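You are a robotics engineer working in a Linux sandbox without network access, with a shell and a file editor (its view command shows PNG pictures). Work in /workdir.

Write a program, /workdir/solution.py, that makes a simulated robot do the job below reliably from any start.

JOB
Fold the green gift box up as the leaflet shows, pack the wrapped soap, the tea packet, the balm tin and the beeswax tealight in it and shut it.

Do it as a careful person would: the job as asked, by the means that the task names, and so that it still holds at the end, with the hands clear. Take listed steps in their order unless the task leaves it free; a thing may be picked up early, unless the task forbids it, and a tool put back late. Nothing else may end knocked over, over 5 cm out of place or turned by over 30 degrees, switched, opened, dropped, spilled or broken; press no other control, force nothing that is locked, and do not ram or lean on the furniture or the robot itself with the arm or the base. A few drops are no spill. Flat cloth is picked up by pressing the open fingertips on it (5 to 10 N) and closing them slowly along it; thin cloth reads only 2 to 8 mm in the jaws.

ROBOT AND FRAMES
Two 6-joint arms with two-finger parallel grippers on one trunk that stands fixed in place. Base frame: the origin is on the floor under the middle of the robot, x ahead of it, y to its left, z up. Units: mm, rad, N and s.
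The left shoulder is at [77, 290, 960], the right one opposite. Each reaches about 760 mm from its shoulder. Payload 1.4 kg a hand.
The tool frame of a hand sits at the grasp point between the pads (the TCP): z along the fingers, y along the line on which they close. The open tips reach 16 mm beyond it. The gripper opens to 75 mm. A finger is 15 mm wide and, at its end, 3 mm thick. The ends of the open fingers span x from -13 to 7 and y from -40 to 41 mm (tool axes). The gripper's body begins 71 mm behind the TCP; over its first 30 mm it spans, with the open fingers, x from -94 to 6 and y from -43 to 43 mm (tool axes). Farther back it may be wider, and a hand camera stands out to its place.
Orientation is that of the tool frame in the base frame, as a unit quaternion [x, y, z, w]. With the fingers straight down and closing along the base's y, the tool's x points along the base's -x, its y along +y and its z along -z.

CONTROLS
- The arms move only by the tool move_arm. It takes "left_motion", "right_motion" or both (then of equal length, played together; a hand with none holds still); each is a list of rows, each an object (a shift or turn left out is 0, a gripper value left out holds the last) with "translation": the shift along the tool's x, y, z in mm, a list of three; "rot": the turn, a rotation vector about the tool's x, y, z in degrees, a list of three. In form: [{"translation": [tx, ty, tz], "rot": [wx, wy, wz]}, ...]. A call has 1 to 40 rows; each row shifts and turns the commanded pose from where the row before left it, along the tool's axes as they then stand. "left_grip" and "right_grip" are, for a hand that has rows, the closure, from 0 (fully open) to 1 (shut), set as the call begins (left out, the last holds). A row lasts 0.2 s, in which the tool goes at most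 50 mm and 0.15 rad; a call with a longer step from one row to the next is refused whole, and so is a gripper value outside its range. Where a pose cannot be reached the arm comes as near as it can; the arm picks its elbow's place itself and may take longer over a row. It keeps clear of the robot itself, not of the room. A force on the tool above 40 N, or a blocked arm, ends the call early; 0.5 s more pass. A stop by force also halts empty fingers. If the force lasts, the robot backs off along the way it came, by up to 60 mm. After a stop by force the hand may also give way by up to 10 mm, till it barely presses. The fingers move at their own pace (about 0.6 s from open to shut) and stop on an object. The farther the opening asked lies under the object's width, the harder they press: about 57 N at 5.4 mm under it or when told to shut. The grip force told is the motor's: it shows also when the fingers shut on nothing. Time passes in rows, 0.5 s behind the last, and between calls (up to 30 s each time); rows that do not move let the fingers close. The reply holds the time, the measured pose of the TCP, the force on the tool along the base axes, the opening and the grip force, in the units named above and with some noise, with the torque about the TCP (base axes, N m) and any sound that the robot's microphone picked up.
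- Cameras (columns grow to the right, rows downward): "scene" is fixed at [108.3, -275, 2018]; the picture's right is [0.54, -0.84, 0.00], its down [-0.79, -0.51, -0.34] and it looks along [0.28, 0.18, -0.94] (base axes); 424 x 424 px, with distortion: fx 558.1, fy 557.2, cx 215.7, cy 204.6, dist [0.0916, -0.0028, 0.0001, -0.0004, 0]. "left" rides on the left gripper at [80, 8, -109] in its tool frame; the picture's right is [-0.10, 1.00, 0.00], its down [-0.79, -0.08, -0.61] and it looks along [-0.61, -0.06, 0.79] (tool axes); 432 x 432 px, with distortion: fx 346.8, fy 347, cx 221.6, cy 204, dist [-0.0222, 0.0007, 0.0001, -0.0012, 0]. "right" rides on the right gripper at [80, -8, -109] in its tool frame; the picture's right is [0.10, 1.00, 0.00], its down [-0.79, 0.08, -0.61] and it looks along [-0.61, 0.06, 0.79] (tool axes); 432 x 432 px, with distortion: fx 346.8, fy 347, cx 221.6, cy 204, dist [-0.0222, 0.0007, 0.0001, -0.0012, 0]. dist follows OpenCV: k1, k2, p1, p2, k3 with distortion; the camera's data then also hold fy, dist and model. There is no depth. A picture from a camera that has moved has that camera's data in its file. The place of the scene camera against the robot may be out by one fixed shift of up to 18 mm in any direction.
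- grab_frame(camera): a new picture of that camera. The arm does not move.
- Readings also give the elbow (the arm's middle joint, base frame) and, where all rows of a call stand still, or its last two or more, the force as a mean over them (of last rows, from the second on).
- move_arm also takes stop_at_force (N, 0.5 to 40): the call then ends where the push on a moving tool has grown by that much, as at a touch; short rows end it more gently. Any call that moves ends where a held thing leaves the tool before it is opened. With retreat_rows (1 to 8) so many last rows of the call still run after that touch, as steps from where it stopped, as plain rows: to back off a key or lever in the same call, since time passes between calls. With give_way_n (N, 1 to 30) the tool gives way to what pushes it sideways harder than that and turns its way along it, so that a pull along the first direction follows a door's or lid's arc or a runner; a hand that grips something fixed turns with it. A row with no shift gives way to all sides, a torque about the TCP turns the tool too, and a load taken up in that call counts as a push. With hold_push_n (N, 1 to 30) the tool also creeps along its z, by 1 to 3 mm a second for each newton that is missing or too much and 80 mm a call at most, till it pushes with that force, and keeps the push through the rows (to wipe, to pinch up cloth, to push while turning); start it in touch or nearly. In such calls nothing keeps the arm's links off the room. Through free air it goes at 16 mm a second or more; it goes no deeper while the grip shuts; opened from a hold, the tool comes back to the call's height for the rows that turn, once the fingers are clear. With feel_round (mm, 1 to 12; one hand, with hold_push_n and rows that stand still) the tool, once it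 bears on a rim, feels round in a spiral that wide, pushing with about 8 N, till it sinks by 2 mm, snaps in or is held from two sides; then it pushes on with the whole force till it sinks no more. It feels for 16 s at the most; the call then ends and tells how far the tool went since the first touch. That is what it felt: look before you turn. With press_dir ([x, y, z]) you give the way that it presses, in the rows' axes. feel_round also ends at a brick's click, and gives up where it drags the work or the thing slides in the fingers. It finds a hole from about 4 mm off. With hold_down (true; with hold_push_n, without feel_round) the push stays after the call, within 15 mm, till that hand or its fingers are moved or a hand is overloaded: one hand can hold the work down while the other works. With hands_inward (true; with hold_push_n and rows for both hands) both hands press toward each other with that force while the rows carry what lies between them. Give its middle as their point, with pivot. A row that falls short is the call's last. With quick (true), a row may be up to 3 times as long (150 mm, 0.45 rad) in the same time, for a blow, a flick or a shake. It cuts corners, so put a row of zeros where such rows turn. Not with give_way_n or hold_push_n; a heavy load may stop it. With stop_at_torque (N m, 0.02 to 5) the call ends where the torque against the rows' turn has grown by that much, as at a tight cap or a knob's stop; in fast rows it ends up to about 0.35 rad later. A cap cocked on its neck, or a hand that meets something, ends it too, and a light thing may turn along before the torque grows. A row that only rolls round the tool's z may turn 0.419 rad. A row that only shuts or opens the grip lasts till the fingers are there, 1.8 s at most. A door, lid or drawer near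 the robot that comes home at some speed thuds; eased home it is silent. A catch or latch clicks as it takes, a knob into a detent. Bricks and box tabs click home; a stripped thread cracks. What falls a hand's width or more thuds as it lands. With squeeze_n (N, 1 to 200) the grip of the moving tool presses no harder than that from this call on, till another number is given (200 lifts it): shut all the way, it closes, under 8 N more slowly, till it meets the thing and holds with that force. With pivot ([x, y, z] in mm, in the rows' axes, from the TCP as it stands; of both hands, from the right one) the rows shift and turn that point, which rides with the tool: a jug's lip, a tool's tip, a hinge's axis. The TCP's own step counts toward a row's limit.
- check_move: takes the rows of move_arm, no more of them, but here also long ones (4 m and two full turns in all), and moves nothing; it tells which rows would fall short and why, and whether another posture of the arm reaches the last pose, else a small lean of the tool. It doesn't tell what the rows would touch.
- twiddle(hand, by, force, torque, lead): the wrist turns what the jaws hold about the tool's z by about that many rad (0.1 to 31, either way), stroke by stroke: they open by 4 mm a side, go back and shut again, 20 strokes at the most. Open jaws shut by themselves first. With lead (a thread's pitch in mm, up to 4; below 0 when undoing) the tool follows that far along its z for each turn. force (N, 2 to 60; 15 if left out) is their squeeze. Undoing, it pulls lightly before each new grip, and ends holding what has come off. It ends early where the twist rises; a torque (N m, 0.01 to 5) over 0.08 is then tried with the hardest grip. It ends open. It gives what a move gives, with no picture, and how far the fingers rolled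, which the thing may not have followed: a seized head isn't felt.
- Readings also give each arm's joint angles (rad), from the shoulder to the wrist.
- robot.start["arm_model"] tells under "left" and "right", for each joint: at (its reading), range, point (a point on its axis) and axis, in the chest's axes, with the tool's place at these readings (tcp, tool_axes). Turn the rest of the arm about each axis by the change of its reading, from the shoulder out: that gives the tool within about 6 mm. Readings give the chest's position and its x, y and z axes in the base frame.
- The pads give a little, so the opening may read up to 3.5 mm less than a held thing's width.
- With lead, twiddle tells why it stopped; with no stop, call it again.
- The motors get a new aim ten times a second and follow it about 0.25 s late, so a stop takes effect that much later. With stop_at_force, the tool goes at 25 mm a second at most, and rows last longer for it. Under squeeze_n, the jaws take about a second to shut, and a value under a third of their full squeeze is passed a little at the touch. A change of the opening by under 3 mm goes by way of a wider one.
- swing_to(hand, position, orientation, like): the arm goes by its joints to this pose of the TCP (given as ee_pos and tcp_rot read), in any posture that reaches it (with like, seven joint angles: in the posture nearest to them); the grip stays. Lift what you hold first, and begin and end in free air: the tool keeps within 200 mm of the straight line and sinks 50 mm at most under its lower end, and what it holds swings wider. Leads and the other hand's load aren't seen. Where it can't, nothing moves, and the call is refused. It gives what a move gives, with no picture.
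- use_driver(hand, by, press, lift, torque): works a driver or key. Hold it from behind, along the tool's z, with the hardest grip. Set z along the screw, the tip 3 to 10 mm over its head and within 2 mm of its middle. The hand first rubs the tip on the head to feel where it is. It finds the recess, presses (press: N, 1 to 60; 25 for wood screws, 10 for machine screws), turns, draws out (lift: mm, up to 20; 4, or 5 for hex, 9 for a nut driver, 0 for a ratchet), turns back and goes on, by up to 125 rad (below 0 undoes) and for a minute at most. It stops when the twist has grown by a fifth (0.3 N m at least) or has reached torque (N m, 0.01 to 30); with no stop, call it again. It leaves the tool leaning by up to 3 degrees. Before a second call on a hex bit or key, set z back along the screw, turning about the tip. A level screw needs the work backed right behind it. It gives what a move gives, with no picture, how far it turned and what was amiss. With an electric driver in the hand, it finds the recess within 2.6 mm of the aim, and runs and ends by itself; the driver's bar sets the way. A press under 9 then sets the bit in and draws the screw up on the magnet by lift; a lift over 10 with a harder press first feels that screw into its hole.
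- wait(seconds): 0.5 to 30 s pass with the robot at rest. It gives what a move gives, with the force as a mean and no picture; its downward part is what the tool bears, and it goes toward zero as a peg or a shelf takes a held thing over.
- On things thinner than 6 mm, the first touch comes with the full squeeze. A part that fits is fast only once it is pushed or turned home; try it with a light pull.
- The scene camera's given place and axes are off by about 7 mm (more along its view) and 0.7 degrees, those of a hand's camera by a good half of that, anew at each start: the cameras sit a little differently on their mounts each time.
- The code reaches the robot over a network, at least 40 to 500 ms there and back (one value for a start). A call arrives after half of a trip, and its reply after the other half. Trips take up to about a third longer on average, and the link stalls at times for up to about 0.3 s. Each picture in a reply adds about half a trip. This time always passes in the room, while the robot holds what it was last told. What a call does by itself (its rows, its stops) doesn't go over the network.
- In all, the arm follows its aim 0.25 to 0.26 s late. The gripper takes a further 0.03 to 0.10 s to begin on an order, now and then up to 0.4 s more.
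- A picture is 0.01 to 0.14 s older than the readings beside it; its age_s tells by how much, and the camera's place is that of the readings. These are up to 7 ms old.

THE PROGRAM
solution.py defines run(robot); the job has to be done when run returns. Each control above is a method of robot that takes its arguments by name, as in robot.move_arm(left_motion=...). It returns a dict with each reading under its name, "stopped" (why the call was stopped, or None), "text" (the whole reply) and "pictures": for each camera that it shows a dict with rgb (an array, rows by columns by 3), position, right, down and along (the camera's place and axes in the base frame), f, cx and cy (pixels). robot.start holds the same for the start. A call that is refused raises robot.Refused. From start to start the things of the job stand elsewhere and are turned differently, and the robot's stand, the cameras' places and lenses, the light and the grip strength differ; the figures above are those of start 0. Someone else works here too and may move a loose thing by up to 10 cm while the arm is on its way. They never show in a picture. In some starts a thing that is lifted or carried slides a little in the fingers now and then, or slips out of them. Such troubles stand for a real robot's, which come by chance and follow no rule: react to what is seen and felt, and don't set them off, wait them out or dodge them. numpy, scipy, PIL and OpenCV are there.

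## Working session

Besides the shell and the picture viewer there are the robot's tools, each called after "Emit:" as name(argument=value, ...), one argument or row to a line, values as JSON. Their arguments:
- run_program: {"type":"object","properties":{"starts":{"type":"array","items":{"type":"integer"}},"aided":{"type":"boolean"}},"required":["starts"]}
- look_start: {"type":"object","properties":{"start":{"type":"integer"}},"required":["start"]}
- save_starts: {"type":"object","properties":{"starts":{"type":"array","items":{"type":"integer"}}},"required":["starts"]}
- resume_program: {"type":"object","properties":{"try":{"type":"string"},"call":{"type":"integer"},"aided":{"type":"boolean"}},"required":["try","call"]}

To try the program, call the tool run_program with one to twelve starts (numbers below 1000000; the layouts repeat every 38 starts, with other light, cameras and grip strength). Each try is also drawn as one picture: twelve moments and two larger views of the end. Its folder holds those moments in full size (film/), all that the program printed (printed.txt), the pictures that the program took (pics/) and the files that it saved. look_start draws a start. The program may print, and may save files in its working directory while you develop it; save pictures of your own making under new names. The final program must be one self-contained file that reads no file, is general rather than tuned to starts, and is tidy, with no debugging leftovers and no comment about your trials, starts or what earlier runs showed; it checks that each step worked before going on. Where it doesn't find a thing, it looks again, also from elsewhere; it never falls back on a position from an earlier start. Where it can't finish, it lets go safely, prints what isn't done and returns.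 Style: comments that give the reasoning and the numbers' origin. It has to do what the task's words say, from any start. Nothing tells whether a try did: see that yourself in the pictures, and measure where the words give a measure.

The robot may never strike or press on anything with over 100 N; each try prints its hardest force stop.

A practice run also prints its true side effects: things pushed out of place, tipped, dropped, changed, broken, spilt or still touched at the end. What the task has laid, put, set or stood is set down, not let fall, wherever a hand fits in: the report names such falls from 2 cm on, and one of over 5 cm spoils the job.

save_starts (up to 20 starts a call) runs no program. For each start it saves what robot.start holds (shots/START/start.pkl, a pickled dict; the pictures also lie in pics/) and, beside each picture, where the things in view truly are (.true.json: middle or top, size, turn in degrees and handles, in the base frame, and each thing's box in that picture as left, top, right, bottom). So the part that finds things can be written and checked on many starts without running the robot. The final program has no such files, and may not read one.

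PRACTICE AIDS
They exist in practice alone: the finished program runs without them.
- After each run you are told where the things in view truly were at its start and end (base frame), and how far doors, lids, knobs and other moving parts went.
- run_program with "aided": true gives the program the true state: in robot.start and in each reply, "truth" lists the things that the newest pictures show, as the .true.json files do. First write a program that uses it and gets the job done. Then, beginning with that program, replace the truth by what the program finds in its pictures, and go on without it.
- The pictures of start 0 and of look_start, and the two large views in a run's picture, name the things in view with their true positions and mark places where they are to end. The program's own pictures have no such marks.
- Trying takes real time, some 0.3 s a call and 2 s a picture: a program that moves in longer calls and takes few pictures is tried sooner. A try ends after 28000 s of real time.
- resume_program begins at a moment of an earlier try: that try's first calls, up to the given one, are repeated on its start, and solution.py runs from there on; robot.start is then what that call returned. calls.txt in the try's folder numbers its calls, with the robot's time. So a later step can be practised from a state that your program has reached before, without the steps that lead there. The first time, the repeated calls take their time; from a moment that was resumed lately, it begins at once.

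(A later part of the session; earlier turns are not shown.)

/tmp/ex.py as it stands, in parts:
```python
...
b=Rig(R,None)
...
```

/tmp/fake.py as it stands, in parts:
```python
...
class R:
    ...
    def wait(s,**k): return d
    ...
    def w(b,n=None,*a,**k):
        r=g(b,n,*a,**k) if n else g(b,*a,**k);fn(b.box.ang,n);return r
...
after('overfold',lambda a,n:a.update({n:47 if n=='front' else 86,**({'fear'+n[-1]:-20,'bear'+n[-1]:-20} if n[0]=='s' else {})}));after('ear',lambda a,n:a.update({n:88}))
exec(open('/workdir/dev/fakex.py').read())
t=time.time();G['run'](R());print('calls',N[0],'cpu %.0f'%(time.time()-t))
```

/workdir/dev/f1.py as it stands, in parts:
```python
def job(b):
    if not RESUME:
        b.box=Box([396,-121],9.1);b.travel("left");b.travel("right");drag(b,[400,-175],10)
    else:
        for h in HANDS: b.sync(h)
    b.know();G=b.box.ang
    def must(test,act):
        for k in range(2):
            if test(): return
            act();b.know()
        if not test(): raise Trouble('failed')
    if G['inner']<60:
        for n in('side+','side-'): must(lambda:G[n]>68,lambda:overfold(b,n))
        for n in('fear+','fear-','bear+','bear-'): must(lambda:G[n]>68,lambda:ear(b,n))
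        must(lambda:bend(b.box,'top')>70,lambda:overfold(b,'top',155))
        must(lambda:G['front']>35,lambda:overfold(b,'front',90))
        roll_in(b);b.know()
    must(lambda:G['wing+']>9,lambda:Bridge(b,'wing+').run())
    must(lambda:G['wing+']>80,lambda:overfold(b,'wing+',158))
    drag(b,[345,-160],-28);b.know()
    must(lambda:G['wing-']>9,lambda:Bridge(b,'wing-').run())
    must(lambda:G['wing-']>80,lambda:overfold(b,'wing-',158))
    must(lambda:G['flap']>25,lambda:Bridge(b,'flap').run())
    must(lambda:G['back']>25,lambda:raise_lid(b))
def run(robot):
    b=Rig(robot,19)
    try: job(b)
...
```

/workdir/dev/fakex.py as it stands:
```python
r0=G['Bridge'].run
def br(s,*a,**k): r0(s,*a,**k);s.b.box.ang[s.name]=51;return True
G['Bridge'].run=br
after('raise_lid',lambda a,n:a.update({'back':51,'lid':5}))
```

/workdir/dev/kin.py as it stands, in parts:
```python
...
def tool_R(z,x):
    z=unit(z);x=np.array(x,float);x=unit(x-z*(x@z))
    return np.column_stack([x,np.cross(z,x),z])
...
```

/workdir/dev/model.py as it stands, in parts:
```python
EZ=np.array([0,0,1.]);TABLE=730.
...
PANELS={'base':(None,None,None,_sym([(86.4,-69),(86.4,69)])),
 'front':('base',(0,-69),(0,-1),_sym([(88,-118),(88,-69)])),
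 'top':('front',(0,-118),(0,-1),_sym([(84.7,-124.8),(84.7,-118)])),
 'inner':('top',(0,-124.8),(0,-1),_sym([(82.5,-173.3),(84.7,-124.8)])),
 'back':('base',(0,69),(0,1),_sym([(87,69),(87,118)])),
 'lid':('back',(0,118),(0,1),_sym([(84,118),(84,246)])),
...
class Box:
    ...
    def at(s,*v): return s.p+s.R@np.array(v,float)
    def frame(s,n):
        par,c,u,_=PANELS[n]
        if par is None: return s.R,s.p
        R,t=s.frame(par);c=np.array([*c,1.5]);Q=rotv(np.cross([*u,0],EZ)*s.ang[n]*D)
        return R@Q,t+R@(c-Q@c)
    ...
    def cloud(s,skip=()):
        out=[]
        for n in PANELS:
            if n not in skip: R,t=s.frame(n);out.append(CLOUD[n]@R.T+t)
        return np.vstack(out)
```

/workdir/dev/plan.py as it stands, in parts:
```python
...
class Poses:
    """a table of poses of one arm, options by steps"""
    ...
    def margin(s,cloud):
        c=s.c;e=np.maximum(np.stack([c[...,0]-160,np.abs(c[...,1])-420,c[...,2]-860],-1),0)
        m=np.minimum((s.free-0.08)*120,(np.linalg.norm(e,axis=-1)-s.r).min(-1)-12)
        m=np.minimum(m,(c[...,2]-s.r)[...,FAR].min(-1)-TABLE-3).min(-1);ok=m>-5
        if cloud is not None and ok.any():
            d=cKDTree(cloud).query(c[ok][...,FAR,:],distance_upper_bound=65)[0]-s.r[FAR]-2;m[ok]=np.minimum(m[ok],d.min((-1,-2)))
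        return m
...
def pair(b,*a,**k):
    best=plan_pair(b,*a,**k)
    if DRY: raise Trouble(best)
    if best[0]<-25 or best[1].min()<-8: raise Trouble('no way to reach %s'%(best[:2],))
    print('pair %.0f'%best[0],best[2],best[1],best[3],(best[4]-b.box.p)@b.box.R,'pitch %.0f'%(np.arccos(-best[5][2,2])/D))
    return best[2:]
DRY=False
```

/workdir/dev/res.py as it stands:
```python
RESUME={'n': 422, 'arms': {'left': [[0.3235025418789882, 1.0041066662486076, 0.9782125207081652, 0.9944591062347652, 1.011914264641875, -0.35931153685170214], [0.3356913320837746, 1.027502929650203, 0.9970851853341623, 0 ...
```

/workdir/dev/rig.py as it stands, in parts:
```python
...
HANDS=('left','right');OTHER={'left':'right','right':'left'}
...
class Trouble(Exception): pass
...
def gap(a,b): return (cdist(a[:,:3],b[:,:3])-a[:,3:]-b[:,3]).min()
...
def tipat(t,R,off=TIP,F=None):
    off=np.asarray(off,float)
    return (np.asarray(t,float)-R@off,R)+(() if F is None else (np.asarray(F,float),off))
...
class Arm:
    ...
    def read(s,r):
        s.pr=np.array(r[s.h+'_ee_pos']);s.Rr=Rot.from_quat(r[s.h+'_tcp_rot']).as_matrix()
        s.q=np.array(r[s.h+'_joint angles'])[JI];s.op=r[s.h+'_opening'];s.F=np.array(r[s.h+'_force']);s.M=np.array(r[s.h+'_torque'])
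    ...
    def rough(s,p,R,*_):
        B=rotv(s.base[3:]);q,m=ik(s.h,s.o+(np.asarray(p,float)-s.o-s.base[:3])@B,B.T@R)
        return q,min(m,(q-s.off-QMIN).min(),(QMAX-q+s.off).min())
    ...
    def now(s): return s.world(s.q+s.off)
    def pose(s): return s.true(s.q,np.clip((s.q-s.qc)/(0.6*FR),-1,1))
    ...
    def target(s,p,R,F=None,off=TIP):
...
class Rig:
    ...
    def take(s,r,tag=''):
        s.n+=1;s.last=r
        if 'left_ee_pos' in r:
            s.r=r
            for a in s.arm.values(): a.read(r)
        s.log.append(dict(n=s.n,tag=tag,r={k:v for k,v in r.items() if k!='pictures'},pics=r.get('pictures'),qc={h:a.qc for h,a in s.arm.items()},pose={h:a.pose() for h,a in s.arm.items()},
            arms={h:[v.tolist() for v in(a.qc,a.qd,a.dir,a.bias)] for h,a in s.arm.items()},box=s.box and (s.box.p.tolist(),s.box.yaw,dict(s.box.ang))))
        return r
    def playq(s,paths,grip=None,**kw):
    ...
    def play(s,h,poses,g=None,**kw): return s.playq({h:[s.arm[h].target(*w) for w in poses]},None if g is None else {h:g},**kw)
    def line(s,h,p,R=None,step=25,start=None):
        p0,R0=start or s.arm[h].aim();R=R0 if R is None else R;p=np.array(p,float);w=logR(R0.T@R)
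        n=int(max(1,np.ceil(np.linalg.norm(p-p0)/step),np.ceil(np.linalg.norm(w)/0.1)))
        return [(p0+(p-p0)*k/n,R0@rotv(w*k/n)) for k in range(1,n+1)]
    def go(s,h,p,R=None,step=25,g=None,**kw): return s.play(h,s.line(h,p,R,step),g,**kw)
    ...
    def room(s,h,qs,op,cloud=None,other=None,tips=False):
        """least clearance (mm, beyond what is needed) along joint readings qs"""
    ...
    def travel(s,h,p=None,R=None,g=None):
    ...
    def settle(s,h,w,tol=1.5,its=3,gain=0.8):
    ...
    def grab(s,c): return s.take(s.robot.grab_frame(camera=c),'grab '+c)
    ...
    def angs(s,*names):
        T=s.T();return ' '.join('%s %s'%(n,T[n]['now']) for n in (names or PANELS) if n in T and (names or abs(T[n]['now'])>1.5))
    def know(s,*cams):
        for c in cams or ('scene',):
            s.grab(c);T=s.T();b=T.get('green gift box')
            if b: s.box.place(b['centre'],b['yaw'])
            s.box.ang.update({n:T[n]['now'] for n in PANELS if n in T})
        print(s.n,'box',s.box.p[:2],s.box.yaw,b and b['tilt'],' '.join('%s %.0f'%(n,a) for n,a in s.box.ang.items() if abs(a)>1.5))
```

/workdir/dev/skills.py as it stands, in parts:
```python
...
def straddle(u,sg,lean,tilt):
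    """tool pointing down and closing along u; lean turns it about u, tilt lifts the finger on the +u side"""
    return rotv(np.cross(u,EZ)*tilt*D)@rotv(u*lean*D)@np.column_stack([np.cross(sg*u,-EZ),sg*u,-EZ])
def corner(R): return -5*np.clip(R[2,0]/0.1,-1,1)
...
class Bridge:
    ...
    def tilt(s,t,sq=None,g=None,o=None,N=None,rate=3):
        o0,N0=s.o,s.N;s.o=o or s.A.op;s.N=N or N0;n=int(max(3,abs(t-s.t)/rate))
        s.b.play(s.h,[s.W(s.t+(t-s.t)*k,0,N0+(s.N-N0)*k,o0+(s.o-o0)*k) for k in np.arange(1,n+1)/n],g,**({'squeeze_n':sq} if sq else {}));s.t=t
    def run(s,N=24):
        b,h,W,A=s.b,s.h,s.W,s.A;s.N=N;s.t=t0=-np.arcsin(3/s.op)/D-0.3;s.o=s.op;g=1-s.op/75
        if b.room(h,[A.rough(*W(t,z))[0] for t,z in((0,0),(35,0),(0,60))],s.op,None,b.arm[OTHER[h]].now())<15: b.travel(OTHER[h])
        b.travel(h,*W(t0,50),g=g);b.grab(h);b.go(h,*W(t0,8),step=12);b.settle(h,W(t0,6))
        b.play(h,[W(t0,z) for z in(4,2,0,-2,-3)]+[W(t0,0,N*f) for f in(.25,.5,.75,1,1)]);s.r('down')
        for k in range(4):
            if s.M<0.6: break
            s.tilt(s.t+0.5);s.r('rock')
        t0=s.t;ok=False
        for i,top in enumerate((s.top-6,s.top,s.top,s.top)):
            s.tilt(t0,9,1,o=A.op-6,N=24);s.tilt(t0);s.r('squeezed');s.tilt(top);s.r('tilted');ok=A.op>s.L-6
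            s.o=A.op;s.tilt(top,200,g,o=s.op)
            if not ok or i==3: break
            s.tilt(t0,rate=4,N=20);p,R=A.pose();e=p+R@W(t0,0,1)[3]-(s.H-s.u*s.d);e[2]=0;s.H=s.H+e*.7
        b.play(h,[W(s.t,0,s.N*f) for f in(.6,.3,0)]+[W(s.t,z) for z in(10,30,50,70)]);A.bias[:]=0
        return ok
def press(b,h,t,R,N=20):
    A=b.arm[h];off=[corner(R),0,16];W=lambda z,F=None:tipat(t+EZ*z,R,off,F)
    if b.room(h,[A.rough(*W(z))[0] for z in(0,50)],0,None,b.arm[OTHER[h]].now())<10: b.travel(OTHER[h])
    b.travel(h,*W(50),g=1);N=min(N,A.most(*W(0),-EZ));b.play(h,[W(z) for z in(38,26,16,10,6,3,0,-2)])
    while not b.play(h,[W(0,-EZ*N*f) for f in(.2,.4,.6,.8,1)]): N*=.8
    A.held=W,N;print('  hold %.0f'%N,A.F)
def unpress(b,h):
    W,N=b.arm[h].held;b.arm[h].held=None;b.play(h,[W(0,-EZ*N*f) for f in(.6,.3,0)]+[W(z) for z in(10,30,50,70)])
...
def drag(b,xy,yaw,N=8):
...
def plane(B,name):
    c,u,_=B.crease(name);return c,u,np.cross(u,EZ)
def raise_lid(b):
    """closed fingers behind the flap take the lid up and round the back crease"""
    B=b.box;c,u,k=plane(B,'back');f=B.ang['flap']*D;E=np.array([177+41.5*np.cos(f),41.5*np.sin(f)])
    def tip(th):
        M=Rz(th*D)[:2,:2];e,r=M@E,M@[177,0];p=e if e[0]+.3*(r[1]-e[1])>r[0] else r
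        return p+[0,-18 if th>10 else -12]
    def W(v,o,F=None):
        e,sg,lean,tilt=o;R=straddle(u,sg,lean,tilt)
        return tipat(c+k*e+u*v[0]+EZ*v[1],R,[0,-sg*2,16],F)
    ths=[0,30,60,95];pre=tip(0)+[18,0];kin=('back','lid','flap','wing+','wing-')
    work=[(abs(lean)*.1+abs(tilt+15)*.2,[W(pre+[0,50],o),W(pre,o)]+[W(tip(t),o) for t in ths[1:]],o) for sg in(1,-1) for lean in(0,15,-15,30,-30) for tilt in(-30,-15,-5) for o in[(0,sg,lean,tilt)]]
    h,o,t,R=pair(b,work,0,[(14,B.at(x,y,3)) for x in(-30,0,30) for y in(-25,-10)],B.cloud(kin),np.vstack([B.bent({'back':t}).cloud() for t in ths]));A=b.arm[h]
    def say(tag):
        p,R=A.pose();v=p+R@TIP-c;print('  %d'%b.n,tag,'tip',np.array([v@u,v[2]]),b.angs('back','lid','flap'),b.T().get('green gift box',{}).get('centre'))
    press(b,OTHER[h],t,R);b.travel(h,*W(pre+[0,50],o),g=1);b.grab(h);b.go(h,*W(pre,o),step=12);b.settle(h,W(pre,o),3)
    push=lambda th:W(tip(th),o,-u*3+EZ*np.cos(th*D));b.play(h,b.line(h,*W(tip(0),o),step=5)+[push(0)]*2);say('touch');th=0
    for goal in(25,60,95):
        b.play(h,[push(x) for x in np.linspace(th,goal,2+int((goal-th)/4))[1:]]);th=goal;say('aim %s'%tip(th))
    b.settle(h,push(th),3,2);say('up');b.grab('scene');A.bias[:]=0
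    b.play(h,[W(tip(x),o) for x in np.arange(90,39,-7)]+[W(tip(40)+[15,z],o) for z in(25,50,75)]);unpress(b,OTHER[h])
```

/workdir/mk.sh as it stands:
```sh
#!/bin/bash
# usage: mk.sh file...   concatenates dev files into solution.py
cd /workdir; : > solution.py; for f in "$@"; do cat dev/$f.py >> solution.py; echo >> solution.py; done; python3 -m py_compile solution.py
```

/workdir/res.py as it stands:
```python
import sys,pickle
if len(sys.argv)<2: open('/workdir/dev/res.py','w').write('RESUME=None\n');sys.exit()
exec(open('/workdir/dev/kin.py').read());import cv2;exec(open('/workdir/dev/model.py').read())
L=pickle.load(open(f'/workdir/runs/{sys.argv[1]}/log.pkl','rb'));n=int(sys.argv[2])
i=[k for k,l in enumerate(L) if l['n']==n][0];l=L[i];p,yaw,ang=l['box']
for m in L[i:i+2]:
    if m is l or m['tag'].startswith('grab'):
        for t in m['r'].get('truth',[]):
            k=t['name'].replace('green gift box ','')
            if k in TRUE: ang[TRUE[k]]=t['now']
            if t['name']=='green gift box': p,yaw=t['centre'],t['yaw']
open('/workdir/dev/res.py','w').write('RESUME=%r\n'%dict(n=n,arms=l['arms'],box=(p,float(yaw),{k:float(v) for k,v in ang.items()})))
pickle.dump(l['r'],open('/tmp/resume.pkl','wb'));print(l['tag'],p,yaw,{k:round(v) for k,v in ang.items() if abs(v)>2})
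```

```bash
cd /workdir; python3 - <<'E'
s=open('dev/skills.py').read()
s=s.replace("s.tilt(t0,9,1,o=A.op-6,N=24)","s.tilt(t0,13,1,o=A.op-6,N=24)")
s=s[:s.index("def raise_lid(")]+'''def raise_lid(b):
    """the flap, pinched, takes the lid up and round the back crease"""
    B=b.box;G=dict(B.ang);c,u,k=plane(B,'back');kin=('back','lid','flap','wing+','wing-')
    def bent(f): 
        back=G['back']+(93-G['back'])*f;lid=G['lid']+(2-G['lid'])*min(1,2*f);return {'back':back,'lid':lid,'flap':min(G['flap'],128-back-lid)}
    def W(f,o,z=0,F=None):
        sg,lean=o;R,t=B.bent(bent(f)).frame('flap');T=R@tool_R([np.sin(lean*D),-np.cos(lean*D),0],[sg,0,0])
        return tipat(t+R@[0,276,1.5]-T[:,2]*z,T,[0,0,0],F)
    fs=[0,.3,.65,1]
    work=[(abs(lean)*.1,[W(0,o,50)]+[W(f,o) for f in fs]+[W(.6,o,50)],o) for sg in(1,-1) for lean in(0,15,-15,30,-30) for o in[(sg,lean)]]
    h,o,t,R=pair(b,work,25,[(14,B.at(x,y,3)) for x in(-30,0,30) for y in(-25,-10)],B.cloud(kin),np.vstack([B.bent(bent(f)).cloud() for f in fs]));A=b.arm[h]
    def say(tag,f): print('  %d'%b.n,tag,'miss',(A.pose()[0]-W(f,o)[0])@B.R,'op',A.op,b.angs('back','lid','flap'),b.T().get('green gift box',{}).get('centre'))
    press(b,OTHER[h],t,R);b.travel(h,*W(0,o,50),g=.65);b.settle(h,W(0,o,35),3);b.go(h,*W(0,o),step=10);b.settle(h,W(0,o),3)
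    b.play(h,[W(0,o)]*4,1,squeeze_n=40);say('pinched',0);f0=0
    def pull(f):
        a=bent(f)['back']*D;return W(f,o,0,(u*np.cos(a)+EZ*np.sin(a))*1.5+(EZ*np.cos(a)-u*np.sin(a))*1.5)
    for f in(.35,.7,1):
        b.play(h,[pull(x) for x in np.linspace(f0,f,9)[1:]]);f0=f;say('f',f)
    b.settle(h,pull(1),4,2);say('up',1);A.bias[:]=0
    b.play(h,[W(f,o) for f in np.arange(.95,.59,-.05)]);b.play(h,[W(.6,o)]*3+[W(.6,o,z) for z in(12,28,45,65)],.65,squeeze_n=200);unpress(b,OTHER[h])
def shut(b):
    B=b.box;G=dict(B.ang);c,u,k=plane(B,'back');lid=('back','lid','flap','wing+','wing-');a0=G['back']+G['lid']
    def bent(a):
        back=min(90,a-G['lid']);return {'back':back,'lid':a-back}
    def L(a,o,off=0,N=0,side=0):
        """upper finger on the lid when that stands at a (180 is shut)"""
        sg,lean=o;R,t=B.bent(bent(a)).frame('lid');n=R[:,2];lam=max(105-a,min(28,28-(a-160)*.6));T=straddle(u,sg,lean,-lam)
        return tipat(t+R@[0,188,0]-n*off,T,[corner(straddle(u,sg,lean,0)),-sg*39.5,16],n*N-u*side)
    def Rh(y,z,o,tilt,F=None,op=0):
        sg,lean=o;T=straddle(u,sg,lean,tilt);return tipat(B.at(0,y,z),T,[corner(straddle(u,sg,lean,0)),sg*op,16],F)
    opts=[(sg,lean) for sg in(1,-1) for lean in(0,15,-15,30,-30)];best=(-99,)
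    for h in HANDS:
        T=Poses(b.arm[h],[[L(a0,o,25),L(90,o),L(125,o),L(156,o),L(180,o)] for o in opts],75);m=T.margin(B.cloud(lid))
        U=Poses(b.arm[OTHER[h]],[[Rh(-65,25,o,35),Rh(-65,25,o,35),Rh(-65,25,o,35),Rh(-52,45,o,10),Rh(-65,70,o,10)] for o in opts],20);n=U.margin(B.bent(bent(125)).cloud())
        for i,o in enumerate(opts):
            for j,p in enumerate(opts):
                g=min(gap(np.c_[x,T.r],np.c_[y,U.r]) for x,y in zip(T.c[i],U.c[j]))-30
                best=max(best,(min(m[i],n[j],g,15)-abs(o[1])*.1-abs(p[1])*.2,h,o,p,m[i],n[j],g))
    print('shut',best);_,h,o,p=best[:4];r=OTHER[h];A,C=b.arm[h],b.arm[r]
    if DRY: raise Trouble(best)
    def say(tag):
        f=lambda X,off:(lambda p,R:((p+R@off-B.p)@B.R)[1:])(*X.pose())
        print('  %d'%b.n,tag,'upper',f(A,[0,-o[0]*39.5,16]),'lower',f(A,[0,o[0]*37.5,16]),'tuck',f(C,[0,p[0]*3,16]),b.angs('back','lid','flap','wing+','wing-'),b.T().get('green gift box',{}).get('centre'),[x for x in b.last['text'].split('\\n') if 'heard' in x])
    b.travel(h);b.travel(r,*Rh(-65-35,75,p,35),g=.6);b.settle(r,Rh(-65-24,60,p,35),3);b.go(r,*Rh(-58,30,p,35),step=10);b.play(r,[Rh(-58,30,p,35)]*4,1,squeeze_n=25);C.held=True;say('held')
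    b.travel(h,*L(a0,o,30),g=0);b.go(h,*L(a0,o),step=8);say('touch');a=a0
    for goal in(90,125):
        b.play(h,[L(x,o,0,3) for x in np.linspace(a,goal,2+int((goal-a)/5))[1:]]);a=goal;say('at %d'%a)
    b.play(r,[Rh(-58,30,p,35)]*3+b.line(r,*Rh(-80,60,p,35),10)+b.line(r,*Rh(-120,70,p,10),15,Rh(-80,60,p,35)),.6,squeeze_n=200);C.held=None;b.play(r,[Rh(-120,70,p,10)]*2,1);say('released')
    b.play(h,[L(x,o,0,3) for x in np.arange(129,159,4)]);b.settle(h,L(158,o,0,3),2);say('at 158');b.grab(r);b.grab('scene')
    b.settle(r,Rh(-100,66,p,10,op=3),2);say('before')
    def both(steps): b.playq({h:[A.target(*L(a,o,0,N,F)) for a,N,F,_,_ in steps],r:[C.target(*Rh(y,z,p,10,u*F,3)) for _,_,F,y,z in steps]})
    both([(158,3,0,y,66) for y in(-95,-90,-86)]+[(158,3,F,-85,66) for F in(2,4)]);say('touch')
    both([(158,3,7,y,z) for y,z in((-82,63),(-78,60),(-74,58),(-70,56))]);say('half')
    both([(158,3,6,y,z) for y,z in((-65,55),(-60,55),(-55,55),(-51,55),(-51,55))]);say('in')
    b.settle(r,Rh(-51,55,p,10,u*6,3),2,3);say('settled');b.grab(r)
    both([(a,N,6,-52,z) for a,N,z in((160,5,50),(162,7,46),(164,8,44),(166,10,44),(166,10,44))]);say('down')
    both([(a,N,F,y,z) for a,N,F,y,z in((168,12,4,-55,48),(170,12,3,-58,54),(172,12,1,-64,62),(174,12,0,-75,72),(176,12,0,-90,85))]);say('out')
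    A.bias[:]=0;b.play(h,[L(180,o,0,N) for N in(12,14,16,16,16)]);say('shut');b.grab('scene')
    b.play(h,[L(180,o,0,N) for N in(10,5,0)]+[L(180,o,z,0,-z/10) for z in(5,12,25)]);say('lifted');b.play(h,[L(180,o,z) for z in(45,70,100)]);say('clear')
    b.take(b.robot.wait(seconds=10));b.grab('scene');say('later')
'''
open('dev/skills.py','w').write(s)
s=open('dev/f1.py').read()
s=s.replace("    drag(b,[345,-160],-28);b.know()\n","")
s=s.replace("lambda:raise_lid(b))\n","lambda:raise_lid(b))\n    shut(b);b.know()\n")
open('dev/f1.py','w').write(s)
E
grep -n "" runs/043_start19/calls.txt | sed -n '500,507p' | cut -c1-150; python3 res.py 043_start19 504; ./mk.sh kin cam cal0 res model rig plan skills f1; python3 /tmp/fake.py 19 | grep -v "^  [0-9]"
```

```text
500:500 956.4 s move_arm
501:501 957.8 s move_arm
502:502 960.8 s move_arm
503:503 962.2 s move_arm
504:504 964.4 s move_arm
505:505 964.6 s grab_frame
506:506 967.7 s move_arm
507:507 970.0 s move_arm
move [361.0, -152.0, 732.0] -18.0 {'front': 89, 'top': 85, 'inner': 94, 'flap': 53, 'side+': 89, 'fear+': 90, 'bear+': 85, 'wing+': 96, 'side-': 90, 'fear-': 90, 'bear-': 76, 'wing-': 93}
sync left [-1.6 -0.1  0.8 -0.1 -1.3 -1.6]
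sync right [ 1.   0.7 -0.5  1.7  0.6  1. ]
TROUBLE no way to reach (-99,)
calls 0 cpu 0
```

```bash
cd /workdir; cat > /tmp/d.py <<'E'
exec(open('/tmp/ex.py').read().split("if __name__")[0])
B=b.box=Box([361,-152],-18,{**F,'wing+':94,'wing-':94,'flap':53});Gg=dict(B.ang)
for top in(128,110,95):
  def bent(f): 
    back=93*f;lid=2*min(1,2*f);return {'back':back,'lid':lid,'flap':min(53,top-back-lid)}
  def W(f,o,z=0,F=None):
    sg,lean=o;R,t=B.bent(bent(f)).frame('flap');T=R@tool_R([np.sin(lean*D),-np.cos(lean*D),0],[sg,0,0])
    return tipat(t+R@[0,276,1.5]-T[:,2]*z,T,[0,0,0],F)
  for h in HANDS:
    opts=[(sg,l) for sg in(1,-1) for l in(0,30,-30,45,-45)]
    T=Poses(b.arm[h],[[W(f,o) for f in(0,.3,.65,1)] for o in opts],25)
    i=T.free.min(1).argmax();print(top,h,opts[i],(T.free[i]*100).round(),[(b.arm[h].rough(*W(f,opts[i]))[0]/D).round() for f in(.65,1)])
E
python3 /tmp/d.py
```

```text
128 left (-1, 45) [75. 87. 80.  5.] [array([ 56.,  30.,  92.,  28., 132.,  15.]), array([ 67.,  61.,  35.,  70., 145.,  26.])]
128 right (1, 45) [-65.  22.  19.  13.] [array([  57.,   19.,  123.,    1.,  127., -107.]), array([  49.,   -5.,  153.,  -19.,  119., -110.])]
110 left (-1, 45) [75. 87. 88. 45.] [array([ 54.,  27.,  95.,  25., 128.,  16.]), array([ 63.,  42.,  64.,  47., 132.,  27.])]
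110 right (1, 45) [-65.  22.  18.   8.] [array([  57.,   21.,  119.,    9.,  128., -108.]), array([  52.,   -1.,  140.,    5.,  125., -114.])]
95 left (-1, 45) [ 75.  87. 111.  81.] [array([ 49.,  20., 104.,  17., 114.,  20.]), array([ 59.,  32.,  80.,  33., 121.,  29.])]
95 right (1, 45) [-65.  22.  16.   6.] [array([  58.,   28.,  105.,   30.,  132., -109.]), array([  54.,    7.,  128.,   24.,  131., -114.])]
```

```bash
cd /workdir; python3 - <<'E'
s=open('dev/skills.py').read()
s=s.replace("""    def bent(f): 
        back=G['back']+(93-G['back'])*f;lid=G['lid']+(2-G['lid'])*min(1,2*f);return {'back':back,'lid':lid,'flap':min(G['flap'],128-back-lid)}
""","""    def bent(f,top=128): 
        back=G['back']+(92-G['back'])*f;lid=G['lid']*(1-f);over=max(0,back+lid+G['flap']-top);return {'back':back,'lid':lid-over*.35,'flap':G['flap']-over*.65}
""")
s=s.replace("sg,lean=o;R,t=B.bent(bent(f)).frame('flap')","sg,lean,top=o;R,t=B.bent(bent(f,top)).frame('flap')")
s=s.replace("work=[(abs(lean)*.1,[W(0,o,50)]+[W(f,o) for f in fs]+[W(.6,o,50)],o) for sg in(1,-1) for lean in(0,15,-15,30,-30) for o in[(sg,lean)]]","work=[(abs(lean)*.1-(top-130)*.3,[W(0,o,50)]+[W(f,o) for f in fs]+[W(.6,o,50)],o) for sg in(1,-1) for lean in(0,15,-15,30,-30,45,-45) for top in(130,120,110,100) for o in[(sg,lean,top)]]")
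open('dev/skills.py','w').write(s)
E
./mk.sh kin cam cal0 res model rig plan skills f1; python3 /tmp/fake.py 19 | grep -v "^  [0-9]"
```

```text
sync left [-1.6 -0.1  0.8 -0.1 -1.3 -1.6]
sync right [ 1.   0.7 -0.5  1.7  0.6  1. ]
pair 1 left [20.3 14.7 15.4] (-1, 30, 100) [  0. -10.   3.] pitch 25
  hold 20 [2.1 0.  1. ]
shut (np.float64(-13.26458184587432), 'left', (1, -15), (1, 0), np.float64(24.000475424088393), np.float64(-11.76458184587432), np.float64(-5.121671346202191))Traceback (most recent call last):
  File "/tmp/fake.py", line 34, in <module>
    t=time.time();G['run'](R());print('calls',N[0],'cpu %.0f'%(time.time()-t))
                  ~~~~~~~~^^^^^
  File "<string>", line 659, in run
  File "<string>", line 656, in job
  File "<string>", line 616, in shut
TypeError: Rig.travel() got multiple values for argument 'g'
```

```bash
cd /workdir; python3 - <<'E'
s=open('dev/skills.py').read()
s=s.replace("b.travel(h,*L(a0,o,30),g=0);b.go(h,*L(a0,o),step=8)","b.travel(h,*L(a0,o,30)[:2],g=0);b.go(h,*L(a0,o)[:2],step=8)")
s=s.replace("Rh(-65,70,o,10)] for o in opts],20);n=U.margin(B.bent(bent(125)).cloud())","Rh(-90,85,o,10)] for o in opts],20);n=U.margin(B.bent(bent(125)).cloud(('front','top','inner','fear+','fear-')))")
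s=s.replace("(top-130)*.3","(top-130)*.6")
open('dev/skills.py','w').write(s)
E
./mk.sh kin cam cal0 res model rig plan skills f1; python3 /tmp/fake.py 19 | grep -v "^  [0-9]"
```

```text
sync left [-1.6 -0.1  0.8 -0.1 -1.3 -1.6]
sync right [ 1.   0.7 -0.5  1.7  0.6  1. ]
pair -8 left [20.3 14.7 15.4] (-1, 30, 100) [  0. -10.   3.] pitch 25
  hold 20 [2.1 0.  1. ]
shut (np.float64(-8.867872420588032), 'left', (1, -15), (1, 0), np.float64(24.000475424088393), np.float64(-7.367872420588032), np.float64(-5.121671346202191))
calls 31 cpu 2
```

Emit:
resume_program(
  try="043_start19",
  call=504,
  aided=true,
)

```text
start 19: the program ran to its end; ended at 1085 s after 65 calls; force stops 1, the hardest at 40 N; side effects: sampler front is still touched; sampler inner is still touched; sampler back is still touched; sampler lid is still touched; picture: runs/044_start19/film.png
truly, at the start (base frame, mm): green gift box middle [396.0, -121.0, 731.0], turned 9.0 degrees; wrapped soap middle [287.0, 224.0, 739.0], turned -91.0 degrees; green gift box inside top [395.0, -120.0, 733.0], turned 9.0 degrees; tea packet middle [340.0, 333.0, 739.0], turned -2.0 degrees; balm tin middle [415.0, 407.0, 739.0], turned -110.0 degrees; beeswax tealight middle [462.0, 180.0, 738.0], turned -125.0 degrees; green gift box left back ear middle [272.0, -47.0, 731.0], turned to 0.0 degrees (shut 90.0, open 0.0); green gift box left lid wing middle [268.0, 46.0, 731.0], turned to 0.0 degrees (shut 90.0, open 0.0); green gift box lid flap middle [354.0, 142.0, 731.0], turned to 0.0 degrees (shut 90.0, open 0.0); green gift box back wall middle [381.0, -29.0, 731.0], turned to -0.0 degrees (shut 90.0, open 0.0); green gift box lid middle [367.0, 59.0, 731.0], turned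 to -0.0 degrees (shut 90.0, open 0.0); green gift box left side middle [286.0, -139.0, 731.0], turned to 0.0 degrees (shut 90.0, open 0.0); green gift box right lid wing middle [466.0, 77.0, 731.0], turned to 0.0 degrees (shut 90.0, open 0.0); green gift box left front ear middle [301.0, -232.0, 731.0], turned to -0.0 degrees (shut 90.0, open 0.0); green gift box right back ear middle [491.0, -12.0, 731.0], turned to 0.0 degrees (shut 90.0, open 0.0); mould tube middle [302.0, 520.0, 772.0], turned -90.0 degrees
truly, at the end (base frame, mm): green gift box middle [352.0, -169.0, 746.0], turned -21.0 degrees; wrapped soap middle [287.0, 224.0, 739.0], turned -91.0 degrees; green gift box inside top [353.0, -168.0, 747.0], turned -21.0 degrees; tea packet middle [340.0, 333.0, 739.0], turned -2.0 degrees; balm tin middle [415.0, 407.0, 739.0], turned -110.0 degrees; beeswax tealight middle [462.0, 180.0, 738.0], turned -125.0 degrees; green gift box wall top middle [335.0, -232.0, 796.0], turned to 90.9 degrees (shut 90.0, open 0.0); green gift box front wall middle [331.0, -234.0, 772.0], turned to 89.5 degrees (shut 90.0, open 0.0); green gift box inner wall middle [333.0, -228.0, 772.0], turned to 89.6 degrees (shut 90.0, open 0.0); green gift box left front ear middle [279.0, -210.0, 780.0], turned to 89.6 degrees (shut 90.0, open 0.0); green gift box back wall middle [380.0, -106.0, 768.0], turned to 91.3 degrees (shut 90.0, open 0.0); green gift box left back ear middle [319.0, -96.0, 777.0], turned to 112.2 degrees (shut 90.0, open 0.0); green gift box lid middle [380.0, -137.0, 848.0], turned to 27.8 degrees (shut 90.0, open 0.0); green gift box right back ear middle [432.0, -140.0, 760.0], turned to 112.4 degrees (shut 90.0, open 0.0); green gift box left side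 middle [276.0, -138.0, 782.0], turned to 89.5 degrees (shut 90.0, open 0.0); green gift box right side middle [435.0, -201.0, 758.0], turned to 89.5 degrees (shut 90.0, open 0.0)
truly, parts that move: green gift box left back ear turns from 90 (shut) to 0 (open) degrees: 0 at the start, 0 to 112.2 on the way, 112.2 at the end; green gift box left lid wing turns from 90 (shut) to 0 (open) degrees: 0 at the start, 0 to 162.4 on the way, 93.2 at the end; green gift box lid flap turns from 90 (shut) to 0 (open) degrees: 0 at the start, 0 to 102 on the way, 30.6 at the end; green gift box back wall turns from 90 (shut) to 0 (open) degrees: -0 at the start, -0.1 to 91.3 on the way, 91.3 at the end; green gift box lid turns from 90 (shut) to 0 (open) degrees: -0 at the start, -0.1 to 51 on the way, 27.8 at the end; green gift box left side turns from 90 (shut) to 0 (open) degrees: 0 at the start, 0 to 90.2 on the way, 89.5 at the end; green gift box right lid wing turns from 90 (shut) to 0 (open) degrees: 0 at the start, 0 to 96.5 on the way, 96.3 at the end; green gift box left front ear turns from 90 (shut) to 0 (open) degrees: -0 at the start, -0 to 90 on the way, 89.6 at the end
 left [24.4 14.2 18.9] (-1, 30, 100) [  0. -25.   3.] pitch 32
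  hold 14 [ 2.2 -0.2 11.6]
  533 pinched miss [ 1.4  0.2 -0.3] op 2.2 lid 24.0 flap 38.3 [360.0, -150.0, 731.0]
  534 f miss [ 0.3 -1.6 -1.7] op 2.1 back 37.7 lid 29.4 flap 31.1 [360.0, -149.0, 731.0]
  535 f miss [ 0.9 -2.4 -4.1] op 2.1 back 52.0 lid 29.3 flap 17.2 [360.0, -149.0, 732.0]
  536 f miss [ 1.   0.6 -4.7] op 2.1 back 61.3 lid 31.3 flap 6.5 [360.0, -149.0, 732.0]
  538 up miss [ 0.8 -0.3 -2.4] op 2.1 back 61.3 lid 30.7 flap 6.6 [360.0, -149.0, 732.0]
542 box [ 359. -149.] -16.0 0 front 89 top 86 inner 94 back 26 lid 23 flap 31 side+ 89 fear+ 90 bear+ 86 wing+ 96 side- 89 fear- 90 bear- 82 wing- 93
shut (np.float64(-7.492561349958361), 'left', (1, -15), (1, 0), np.float64(3.655455609489877), np.float64(-5.992561349958361), np.float64(-5.12167134620217))
  549 held upper [401.4 212.4] lower [475.5 211.9] tuck [-56.6  27.7] back 18.9 lid 21.3 wing+ 96.3 wing- 93.2 [365.0, -137.0, 769.0] []
travel left tight -10
551 STOPPED stopped in row 3 (left hand): the force on the tool passed its limit at 40 N (the readings are from after the stop); the commanded pose is now the measured one
  551 touch upper [185.7  66.9] lower [229.8   3.8] tuck [-55.8  27. ] back 19.4 lid 21.3 wing+ 96.3 wing- 93.2 [365.0, -137.0, 769.0] []
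  552 at 90 upper [ 95.1 122.3] lower [162.8  85.7] tuck [-59.   26.7] back 24.4 lid 22.3 flap 30.6 wing+ 96.3 wing- 93.2 [365.0, -139.0, 770.0] []
  553 at 125 upper [ 38.7 123.1] lower [106.   85.7] tuck [-60.1  26.4] back 90.5 lid 24.0 flap 30.6 wing+ 96.3 wing- 93.2 [366.0, -141.0, 770.0] []
  555 released upper [ 26.1 108.7] lower [94.  72.3] tuck [-125.9   67.1] back 67.4 lid 25.6 flap 30.6 wing+ 96.3 wing- 93.2 [337.0, -203.0, 780.0] []
  559 at 158 upper [ 1.2 88.6] lower [68.2 50.7] tuck [-136.6   66. ] back 89.4 lid 25.6 flap 30.6 wing+ 96.3 wing- 93.2 [334.0, -217.0, 772.0] []
  564 before upper [10.7 82.3] lower [78.9 46.5] tuck [-121.3   59.1] back 90.5 lid 25.6 [337.0, -205.0, 764.0] []
  565 touch upper [18.3 79.3] lower [87.3 45.2] tuck [-111.6   54.1] back 90.6 lid 25.6 [340.0, -196.0, 758.0] []
  566 half upper [26.  72.6] lower [96.5 41.6] tuck [-99.2  46.1] back 91.3 lid 25.6 [343.0, -186.0, 750.0] []
  567 in upper [38.4 68. ] lower [109.9  39.5] tuck [-85.8  40.5] back 91.3 lid 25.6 [348.0, -175.0, 745.0] []
TROUBLE right hand out of reach, approached as far as the arm can: row 1 (row 1: the arm would meet the other arm; short by 25.0 mm and 0.122 rad)
```

```bash
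cd /workdir; head -14 runs/044_start19/printed.txt | cut -c1-200
```

```text
sync left [ 0.5  0.4  1.5 12.8 -1.3  0.4]
sync right [ 1.3 -0.   1.   0.9 -1.4  0.3]
507 box [ 361. -152.] -18.0 0 front 89 top 85 inner 94 flap 53 side+ 89 fear+ 90 bear+ 85 wing+ 96 side- 90 fear- 90 bear- 76 wing- 93
pair -8 left [20.3 14.7 15.4] (-1, 30, 100) [  0. -10.   3.] pitch 25
  hold 20 [ 1.4 -1.5 14. ]
  515 pinched miss [2.7 1.1 0.9] op 2.0 back 0.1 lid 0.4 flap 52.0 [361.0, -152.0, 731.0]
  516 f miss [ 3.4 -2.  -0.2] op 2.0 back 17.1 lid 21.3 flap 45.9 [361.0, -152.0, 731.0]
  517 f miss [ 3.4 -5.4 -6.8] op 2.0 back 21.1 lid 51.0 flap 24.8 [361.0, -151.0, 733.0]
  518 f miss [ 2.8  1.3 -4.7] op 2.0 back 53.2 lid 36.8 flap 9.8 [361.0, -151.0, 732.0]
  520 up miss [ 2.1 -0.8 -1.8] op 2.0 back 59.7 lid 29.6 flap 10.0 [360.0, -150.0, 732.0]
524 box [ 360. -150.] -17.0 0 front 89 top 86 inner 94 back 24 lid 24 flap 39 side+ 89 fear+ 90 bear+ 86 wing+ 96 side- 89 fear- 90 bear- 81 wing- 93
pair -11 left [24.4 14.2 18.9] (-1, 30, 100) [  0. -25.   3.] pitch 32
  hold 14 [ 2.2 -0.2 11.6]
  533 pinched miss [ 1.4  0.2 -0.3] op 2.2 lid 24.0 flap 38.3 [360.0, -150.0, 731.0]
```

```bash
cd /workdir; python3 - <<'E'
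s=open('dev/skills.py').read()
old=s[s.index("def raise_lid("):s.index("def shut(")]
new='''def raise_lid(b):
    """a wing, pinched, takes the lid up and round the back crease"""
    B=b.box;G=dict(B.ang);kin=('back','lid','flap','wing+','wing-')
    def bent(f,end=0): return {'back':G['back']+(91-G['back'])*f,'lid':G['lid']+(end-G['lid'])*f}
    def W(f,o,z=0,F=None):
        sx,sg,lean,end=o;wing='wing'+'+-'[sx<0];R,t=B.bent({**bent(f,end),wing:90}).frame(wing);T=R@tool_R([-sx*np.cos(lean*D),-np.sin(lean*D),0],[0,sg,0])
        return tipat(t+R@[sx*112,212,1.5]-T[:,2]*z,T,[0,0,0],F)
    fs=[0,.3,.65,1]
    work=[(abs(lean-40)*.05-(end-10)*.25,[W(0,o,50)]+[W(f,o) for f in fs]+[W(.6,o,50)],o) for sx in(1,-1) for sg in(1,-1) for lean in(25,35,45,55) for end in(10,0,-12) for o in[(sx,sg,lean,end)]]
    h,o,t,R=pair(b,work,25,[(14,B.at(x,y,3)) for x in(-45,0,45) for y in(-25,-10)],B.cloud(kin),np.vstack([B.bent(bent(f)).cloud() for f in fs]));A=b.arm[h]
    def say(tag,f): print('  %d'%b.n,tag,'miss',(A.pose()[0]-W(f,o)[0])@B.R,'op',A.op,b.angs('back','lid','flap'),b.T().get('green gift box',{}).get('centre'))
    press(b,OTHER[h],t,R);b.travel(h,*W(0,o,50),g=.7);b.settle(h,W(0,o,35),3);b.go(h,*W(0,o),step=10);b.settle(h,W(0,o),3)
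    b.play(h,[W(0,o)]*4,1,squeeze_n=200);say('pinched',0);f0=0
    def pull(f):
        a=bent(f)['back']*D;return W(f,o,0,B.R@[0,-np.sin(a),np.cos(a)]*2)
    for f in(.35,.7,1):
        b.play(h,[pull(x) for x in np.linspace(f0,f,9)[1:]]);f0=f;say('f',f)
    b.settle(h,pull(1),3,2);say('up',1);A.bias[:]=0
    b.play(h,[W(f,o) for f in np.arange(.95,.59,-.05)]);b.play(h,[W(.6,o)]*3+[W(.6,o,z) for z in(12,28,45,65)],.75);unpress(b,OTHER[h])
def wall_grip(B,o,z=0):
    x,y,sg,lean=o;u=B.R@([0,1.,0] if y<-60 else [1.,0,0]);T=straddle(u,sg,lean,0)
    return B.at(x,y,38)-T[:,2]*z,T
'''
s=s.replace(old,new)
old=s[s.index("    opts=[(sg,lean) for sg in(1,-1) for lean in(0,15,-15,30,-30)];best=(-99,)"):s.index("    if DRY: raise Trouble(best)\n    def say(tag):\n        f=lambda X")]
new='''    opts=[(sg,lean) for sg in(1,-1) for lean in(0,15,-15,30,-30)];best=(-99,)
    grips=[(x,y,sg,lean) for x,y in((-50,-65.5),(0,-65.5),(50,-65.5),(86.4,-35),(-86.4,-35)) for sg in(1,-1) for lean in(0,20,-20,35,-35,50,-50)]
    swept=np.vstack([B.bent(bent(a)).cloud([n for n in PANELS if n not in lid]) for a in(100,112,125)])
    for h in HANDS:
        T=Poses(b.arm[h],[[L(a0,o,25),L(90,o),L(125,o),L(156,o),L(170,o),L(180,o)] for o in opts],75);m=T.margin(B.cloud(lid))
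        U=Poses(b.arm[OTHER[h]],[[Rh(-52,45,o,10),Rh(-70,70,o,10),Rh(-120,70,o,10)] for o in opts],0);n=U.margin(None)
        V=Poses(b.arm[OTHER[h]],[[wall_grip(B,o),wall_grip(B,o,40)] for o in grips],25);v=V.margin(swept);ball=lambda T,i,k:np.c_[T.c[i,k],T.r]
        for i,o in enumerate(opts):
            if m[i]<-5: continue
            tuck=max((min(n[j],gap(ball(T,i,3),ball(U,j,0))-30,gap(ball(T,i,4),ball(U,j,1))-30,15)-abs(p[1])*.2,p) for j,p in enumerate(opts))
            hold=max((min(v[j],gap(ball(T,i,2),ball(V,j,0))-30,gap(ball(T,i,2),ball(V,j,1))-30,15)-abs(p[3])*.05,p) for j,p in enumerate(grips))
            best=max(best,(min(m[i],tuck[0],hold[0],15)-abs(o[1])*.1,h,o,tuck[1],hold[1],m[i],tuck[0],hold[0]))
    print('shut',best);_,h,o,p,grip=best[:5];r=OTHER[h];A,C=b.arm[h],b.arm[r]
'''
s=s.replace(old,new)
old=s[s.index("    b.travel(h);b.travel(r,*Rh(-65-35"):s.index("    b.travel(h,*L(a0,o,30)")]
new='''    b.travel(r,*wall_grip(B,grip,50),g=.6);b.settle(r,wall_grip(B,grip,35),3);b.go(r,*wall_grip(B,grip),step=10);b.settle(r,wall_grip(B,grip),2);b.play(r,[wall_grip(B,grip)]*4,1,squeeze_n=200);C.held=True;say('held')
'''
s=s.replace(old,new)
old=s[s.index("    b.play(r,[Rh(-58,30,p,35)]*3+"):s.index("    b.play(h,[L(x,o,0,3) for x in np.arange(129")]
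new='''    b.play(r,[wall_grip(B,grip,z) for z in(0,0,0,12,25,40)],.7);C.held=None;say('released');A.held=True;B.ang.update(bent(125));b.travel(r,*Rh(-130,80,p,10),g=1);A.held=None;B.ang.update(G);say('away')
'''
s=s.replace(old,new)
open('dev/skills.py','w').write(s)
E
./mk.sh kin cam cal0 res model rig plan skills f1; python3 /tmp/fake.py 19 | grep -v "^  [0-9]"
```

```text
sync left [-1.6 -0.1  0.8 -0.1 -1.3 -1.6]
sync right [ 1.   0.7 -0.5  1.7  0.6  1. ]
TROUBLE no way to reach (-99,)
calls 0 cpu 0
```

```bash
cd /workdir; cat > /tmp/d.py <<'E'
exec(open('/tmp/ex.py').read().split("if __name__")[0])
for xy,yaw in(([361,-152],-18),([380,-60],0),([400,-20],-30),([400,-40],30)):
  B=b.box=Box(xy,yaw,{**F,'wing+':94,'wing-':94,'flap':53});Gg=dict(B.ang);print(xy,yaw)
  def bent(f,end=0): return {'back':91*f,'lid':end*f}
  def W(f,o,z=0,F=None):
        sx,sg,lean,end=o;wing='wing'+'+-'[sx<0];R,t=B.bent({**bent(f,end),wing:90}).frame(wing);T=R@tool_R([-sx*np.cos(lean*D),-np.sin(lean*D),0],[0,sg,0])
        return tipat(t+R@[sx*112,212,1.5]-T[:,2]*z,T,[0,0,0],F)
  for sx in(1,-1):
    opts=[(sx,sg,l,0) for sg in(1,-1) for l in(35,45,55,65)]
    T=Poses(b.arm['left'],[[W(f,o) for f in(0,.3,.65,1)] for o in opts],25);m=T.margin(B.cloud(('back','lid','flap','wing+','wing-')))
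    for i in np.argsort(-T.free.min(1))[:2]: print('  ',opts[i],(T.free[i]*100).round(),m[i].round(),[(b.arm['left'].rough(*W(f,opts[i]))[0]/D).round() for f in(0,1)])
E
python3 /tmp/d.py
```

```text
[361, -152] -18
   (1, -1, 65, 0) [  -0.   24.  -18. -114.] -147.0 [array([13., 94., 28., 69., 25., 78.]), array([ 51.,  76.,  14., 105., 111., 126.])]
   (1, -1, 55, 0) [  11.   21.  -33. -137.] -174.0 [array([14., 84., 42., 60., 35., 83.]), array([ 54.,  77.,  14., 112., 119., 131.])]
   (-1, -1, 65, 0) [ 42.  42.   5. -34.] -50.0 [array([ 11.,  61., 105.,  29.,  26.,  73.]), array([ 62.,  62.,  36., 101., 108., 137.])]
   (-1, 1, 65, 0) [ 40.  80.  51. -43.] -61.0 [array([ 17.,  43., 115.,  24.,  25., -93.]), array([ 68.,  78.,  14., 109., 106., -37.])]
[380, -60] 0
   (1, -1, 65, 0) [ 40.  36.   6. -50.] -69.0 [array([-3., 66., 91., 29., 25., 83.]), array([ 42.,  74.,  14., 110., 109., 135.])]
   (1, -1, 55, 0) [ 55.  32.   0. -75.] -100.0 [array([-2., 60., 95., 28., 35., 87.]), array([ 44.,  76.,  14., 117., 115., 140.])]
   (-1, 1, 65, 0) [ 41.  63.  65. -42.] -60.0 [array([  4.,  31., 146.,  -5.,  25., -81.]), array([ 61.,  77.,  14., 112., 102., -26.])]
   (-1, 1, 55, 0) [ 49.  72.  49. -52.] -73.0 [array([  9.,  25., 147.,  -4.,  36., -75.]), array([ 62.,  81.,  14., 118., 106., -23.])]
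[400, -20] -30
   (1, -1, 35, 0) [-75. -34. -28. -78.] -103.0 [array([ 6., 92., 14., 90., 58., 62.]), array([ 49.,  79.,  14., 113., 142., 122.])]
   (1, 1, 45, 0) [-61. -26. -29. -79.] -104.0 [array([  10.,   88.,   14.,   97.,   48., -117.]), array([ 52.,  84.,  14., 104., 132., -59.])]
   (-1, -1, 55, 0) [-1. 46. 55.  7.] -18.0 [array([-6., 82., 49., 88., 48., 39.]), array([ 50.,  35.,  85.,  74., 124., 114.])]
   (-1, -1, 45, 0) [23. 55. 52. -6.] -17.0 [array([-4., 72., 63., 75., 54., 46.]), array([ 53.,  40.,  80.,  82., 131., 122.])]
[400, -40] 30
   (1, -1, 65, 0) [-27. -24. -46. -70.] -94.0 [array([ -8.,  60., 150., -69.,  33., 134.]), array([ 36.,  74.,  14., 116., 100., 158.])]
   (1, -1, 55, 0) [-17. -25. -51. -75.] -100.0 [array([ -6.,  48., 152., -50.,  41., 128.]), array([ 37.,  76.,  14., 124., 103., 161.])]
   (-1, 1, 65, 0) [-78.  36.  65. -53.] -104.0 [array([  41.,   71.,  179., -133.,   72.,   -8.]), array([ 56.,  79.,  14., 113.,  92.,  -4.])]
   (-1, 1, 55, 0) [ -5.  54.  42. -80.] -106.0 [array([ 43.,  36., 178., -88.,  76., -10.]), array([ 56.,  82.,  14., 120.,  93.,  -4.])]
```

```bash
cd /workdir; python3 - <<'E'
s=open('dev/skills.py').read()
old=s[s.index("def raise_lid("):s.index("def wall_grip(")]
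new='''def raise_lid(b):
    """the flap, pinched, turns the lid up about its crease, which it presses on the table"""
    B=b.box;G=dict(B.ang);kin=('lid','flap','wing+','wing-')
    def bent(f,top=128):
        lid=G['lid']+(min(88,top-G['flap']+15)-G['lid'])*f;return {'lid':lid,'flap':min(G['flap'],top-lid)}
    def W(f,o,z=0,F=None):
        sg,lean,top=o;R,t=B.bent(bent(f,top)).frame('flap');T=R@tool_R([np.sin(lean*D),-np.cos(lean*D),0],[sg,0,0])
        return tipat(t+R@[0,276,1.5]-T[:,2]*z,T,[0,0,0],F)
    fs=[0,.3,.65,1];opts=[(sg,lean,top) for sg in(1,-1) for lean in(0,15,-15,30,-30,45,-45) for top in(128,120,112,104)];best=[]
    for h in HANDS:
        m=Poses(b.arm[h],[[W(0,o,50)]+[W(f,o) for f in fs]+[W(.55,o,50)] for o in opts],25).margin(B.cloud(kin))
        best+=[(min(x,10)-abs(o[1])*.05+(o[2]-128)*.6,x,h,o) for x,o in zip(m,opts)]
    _,m,h,o=max(best);A=b.arm[h];print('raise',h,m,o)
    if DRY or m<-5: raise Trouble(max(best))
    def say(tag,f): print('  %d'%b.n,tag,'miss',(A.pose()[0]-W(f,o)[0])@B.R,'op',A.op,b.angs('back','lid','flap'),b.T().get('green gift box',{}).get('centre'))
    if b.room(h,[A.rough(*W(f,o))[0] for f in fs],25,None,b.arm[OTHER[h]].now())<15: b.travel(OTHER[h])
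    b.travel(h,*W(0,o,50),g=.65);b.settle(h,W(0,o,35),3);b.go(h,*W(0,o),step=10);b.settle(h,W(0,o),3)
    b.play(h,[W(0,o)]*4,1,squeeze_n=200);say('pinched',0);f0=0
    for f in(.5,1):
        b.play(h,[W(x,o,0,-EZ*4*x) for x in np.linspace(f0,f,11)[1:]]);f0=f;say('f',f)
    b.settle(h,W(1,o,0,-EZ*4),5,1);say('up',1);A.bias[:]=0
    b.play(h,[W(f,o) for f in np.arange(.95,.54,-.05)]);b.play(h,[W(.55,o)]*3+[W(.55,o,z) for z in(12,28,45,65)],.65)
'''
s=s.replace(old,new)
old=s[s.index("        sg,lean=o;R,t=B.bent(bent(a)).frame('lid');n=R[:,2]"):s.index("    def Rh(")]
new='''        sg,lean=o;R,t=B.bent(bent(a)).frame('lid');n=R[:,2];lam=min(28,28-(a-160)*.6);T=straddle(u,sg,lean,-lam)
        tip=t+R@[0,246,0]-22*(u*np.sin(lam*D)+EZ*np.cos(lam*D)) if a<62 else t+R@[0,np.interp(a,[95,135],[224,188]),0]
        return tipat(tip-n*off,T,[corner(straddle(u,sg,lean,0)),-sg*39.5,16],n*N-u*side)
'''
s=s.replace(old,new)
s=s.replace("back=min(90,a-G['lid']);return {'back':back,'lid':a-back}","back=min(90,G['back']+max(0,a-a0)*.85);return {'back':back,'lid':a-back}")
s=s.replace("for goal in(90,125):","for goal in(60,90,125):")
s=s.replace("b.travel(h,*L(a0,o,30)[:2],g=0);b.go(h,*L(a0,o)[:2],step=8)","w=L(a0,o);b.travel(h,w[0]+u*30+EZ*30,w[1],g=0);b.go(h,w[0]+u*20,w[1],step=12);b.go(h,*w[:2],step=8)")
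s=s.replace("[[L(a0,o,25),L(90,o)","[[L(a0,o),L(90,o)")
open('dev/skills.py','w').write(s)
s=open('dev/f1.py').read()
s=s.replace("must(lambda:G['back']>25","must(lambda:G['lid']>25")
open('dev/f1.py','w').write(s)
s=open('dev/fakex.py').read().replace("{'back':51,'lid':5}","{'lid':42}");open('dev/fakex.py','w').write(s)
E
./mk.sh kin cam cal0 res model rig plan skills f1; python3 /tmp/fake.py 19 | grep -v "^  [0-9]"
```

```text
sync left [-1.6 -0.1  0.8 -0.1 -1.3 -1.6]
sync right [ 1.   0.7 -0.5  1.7  0.6  1. ]
raise left 13.957187097288738 (-1, 45, 128)
shut (np.float64(-6.621671346202191), 'left', (1, -15), (1, 0), (-50, -65.5, 1, 35), np.float64(24.000475424088393), np.float64(-5.121671346202191), np.float64(1.2983054769163402))
travel right tight -2
calls 28 cpu 2
```

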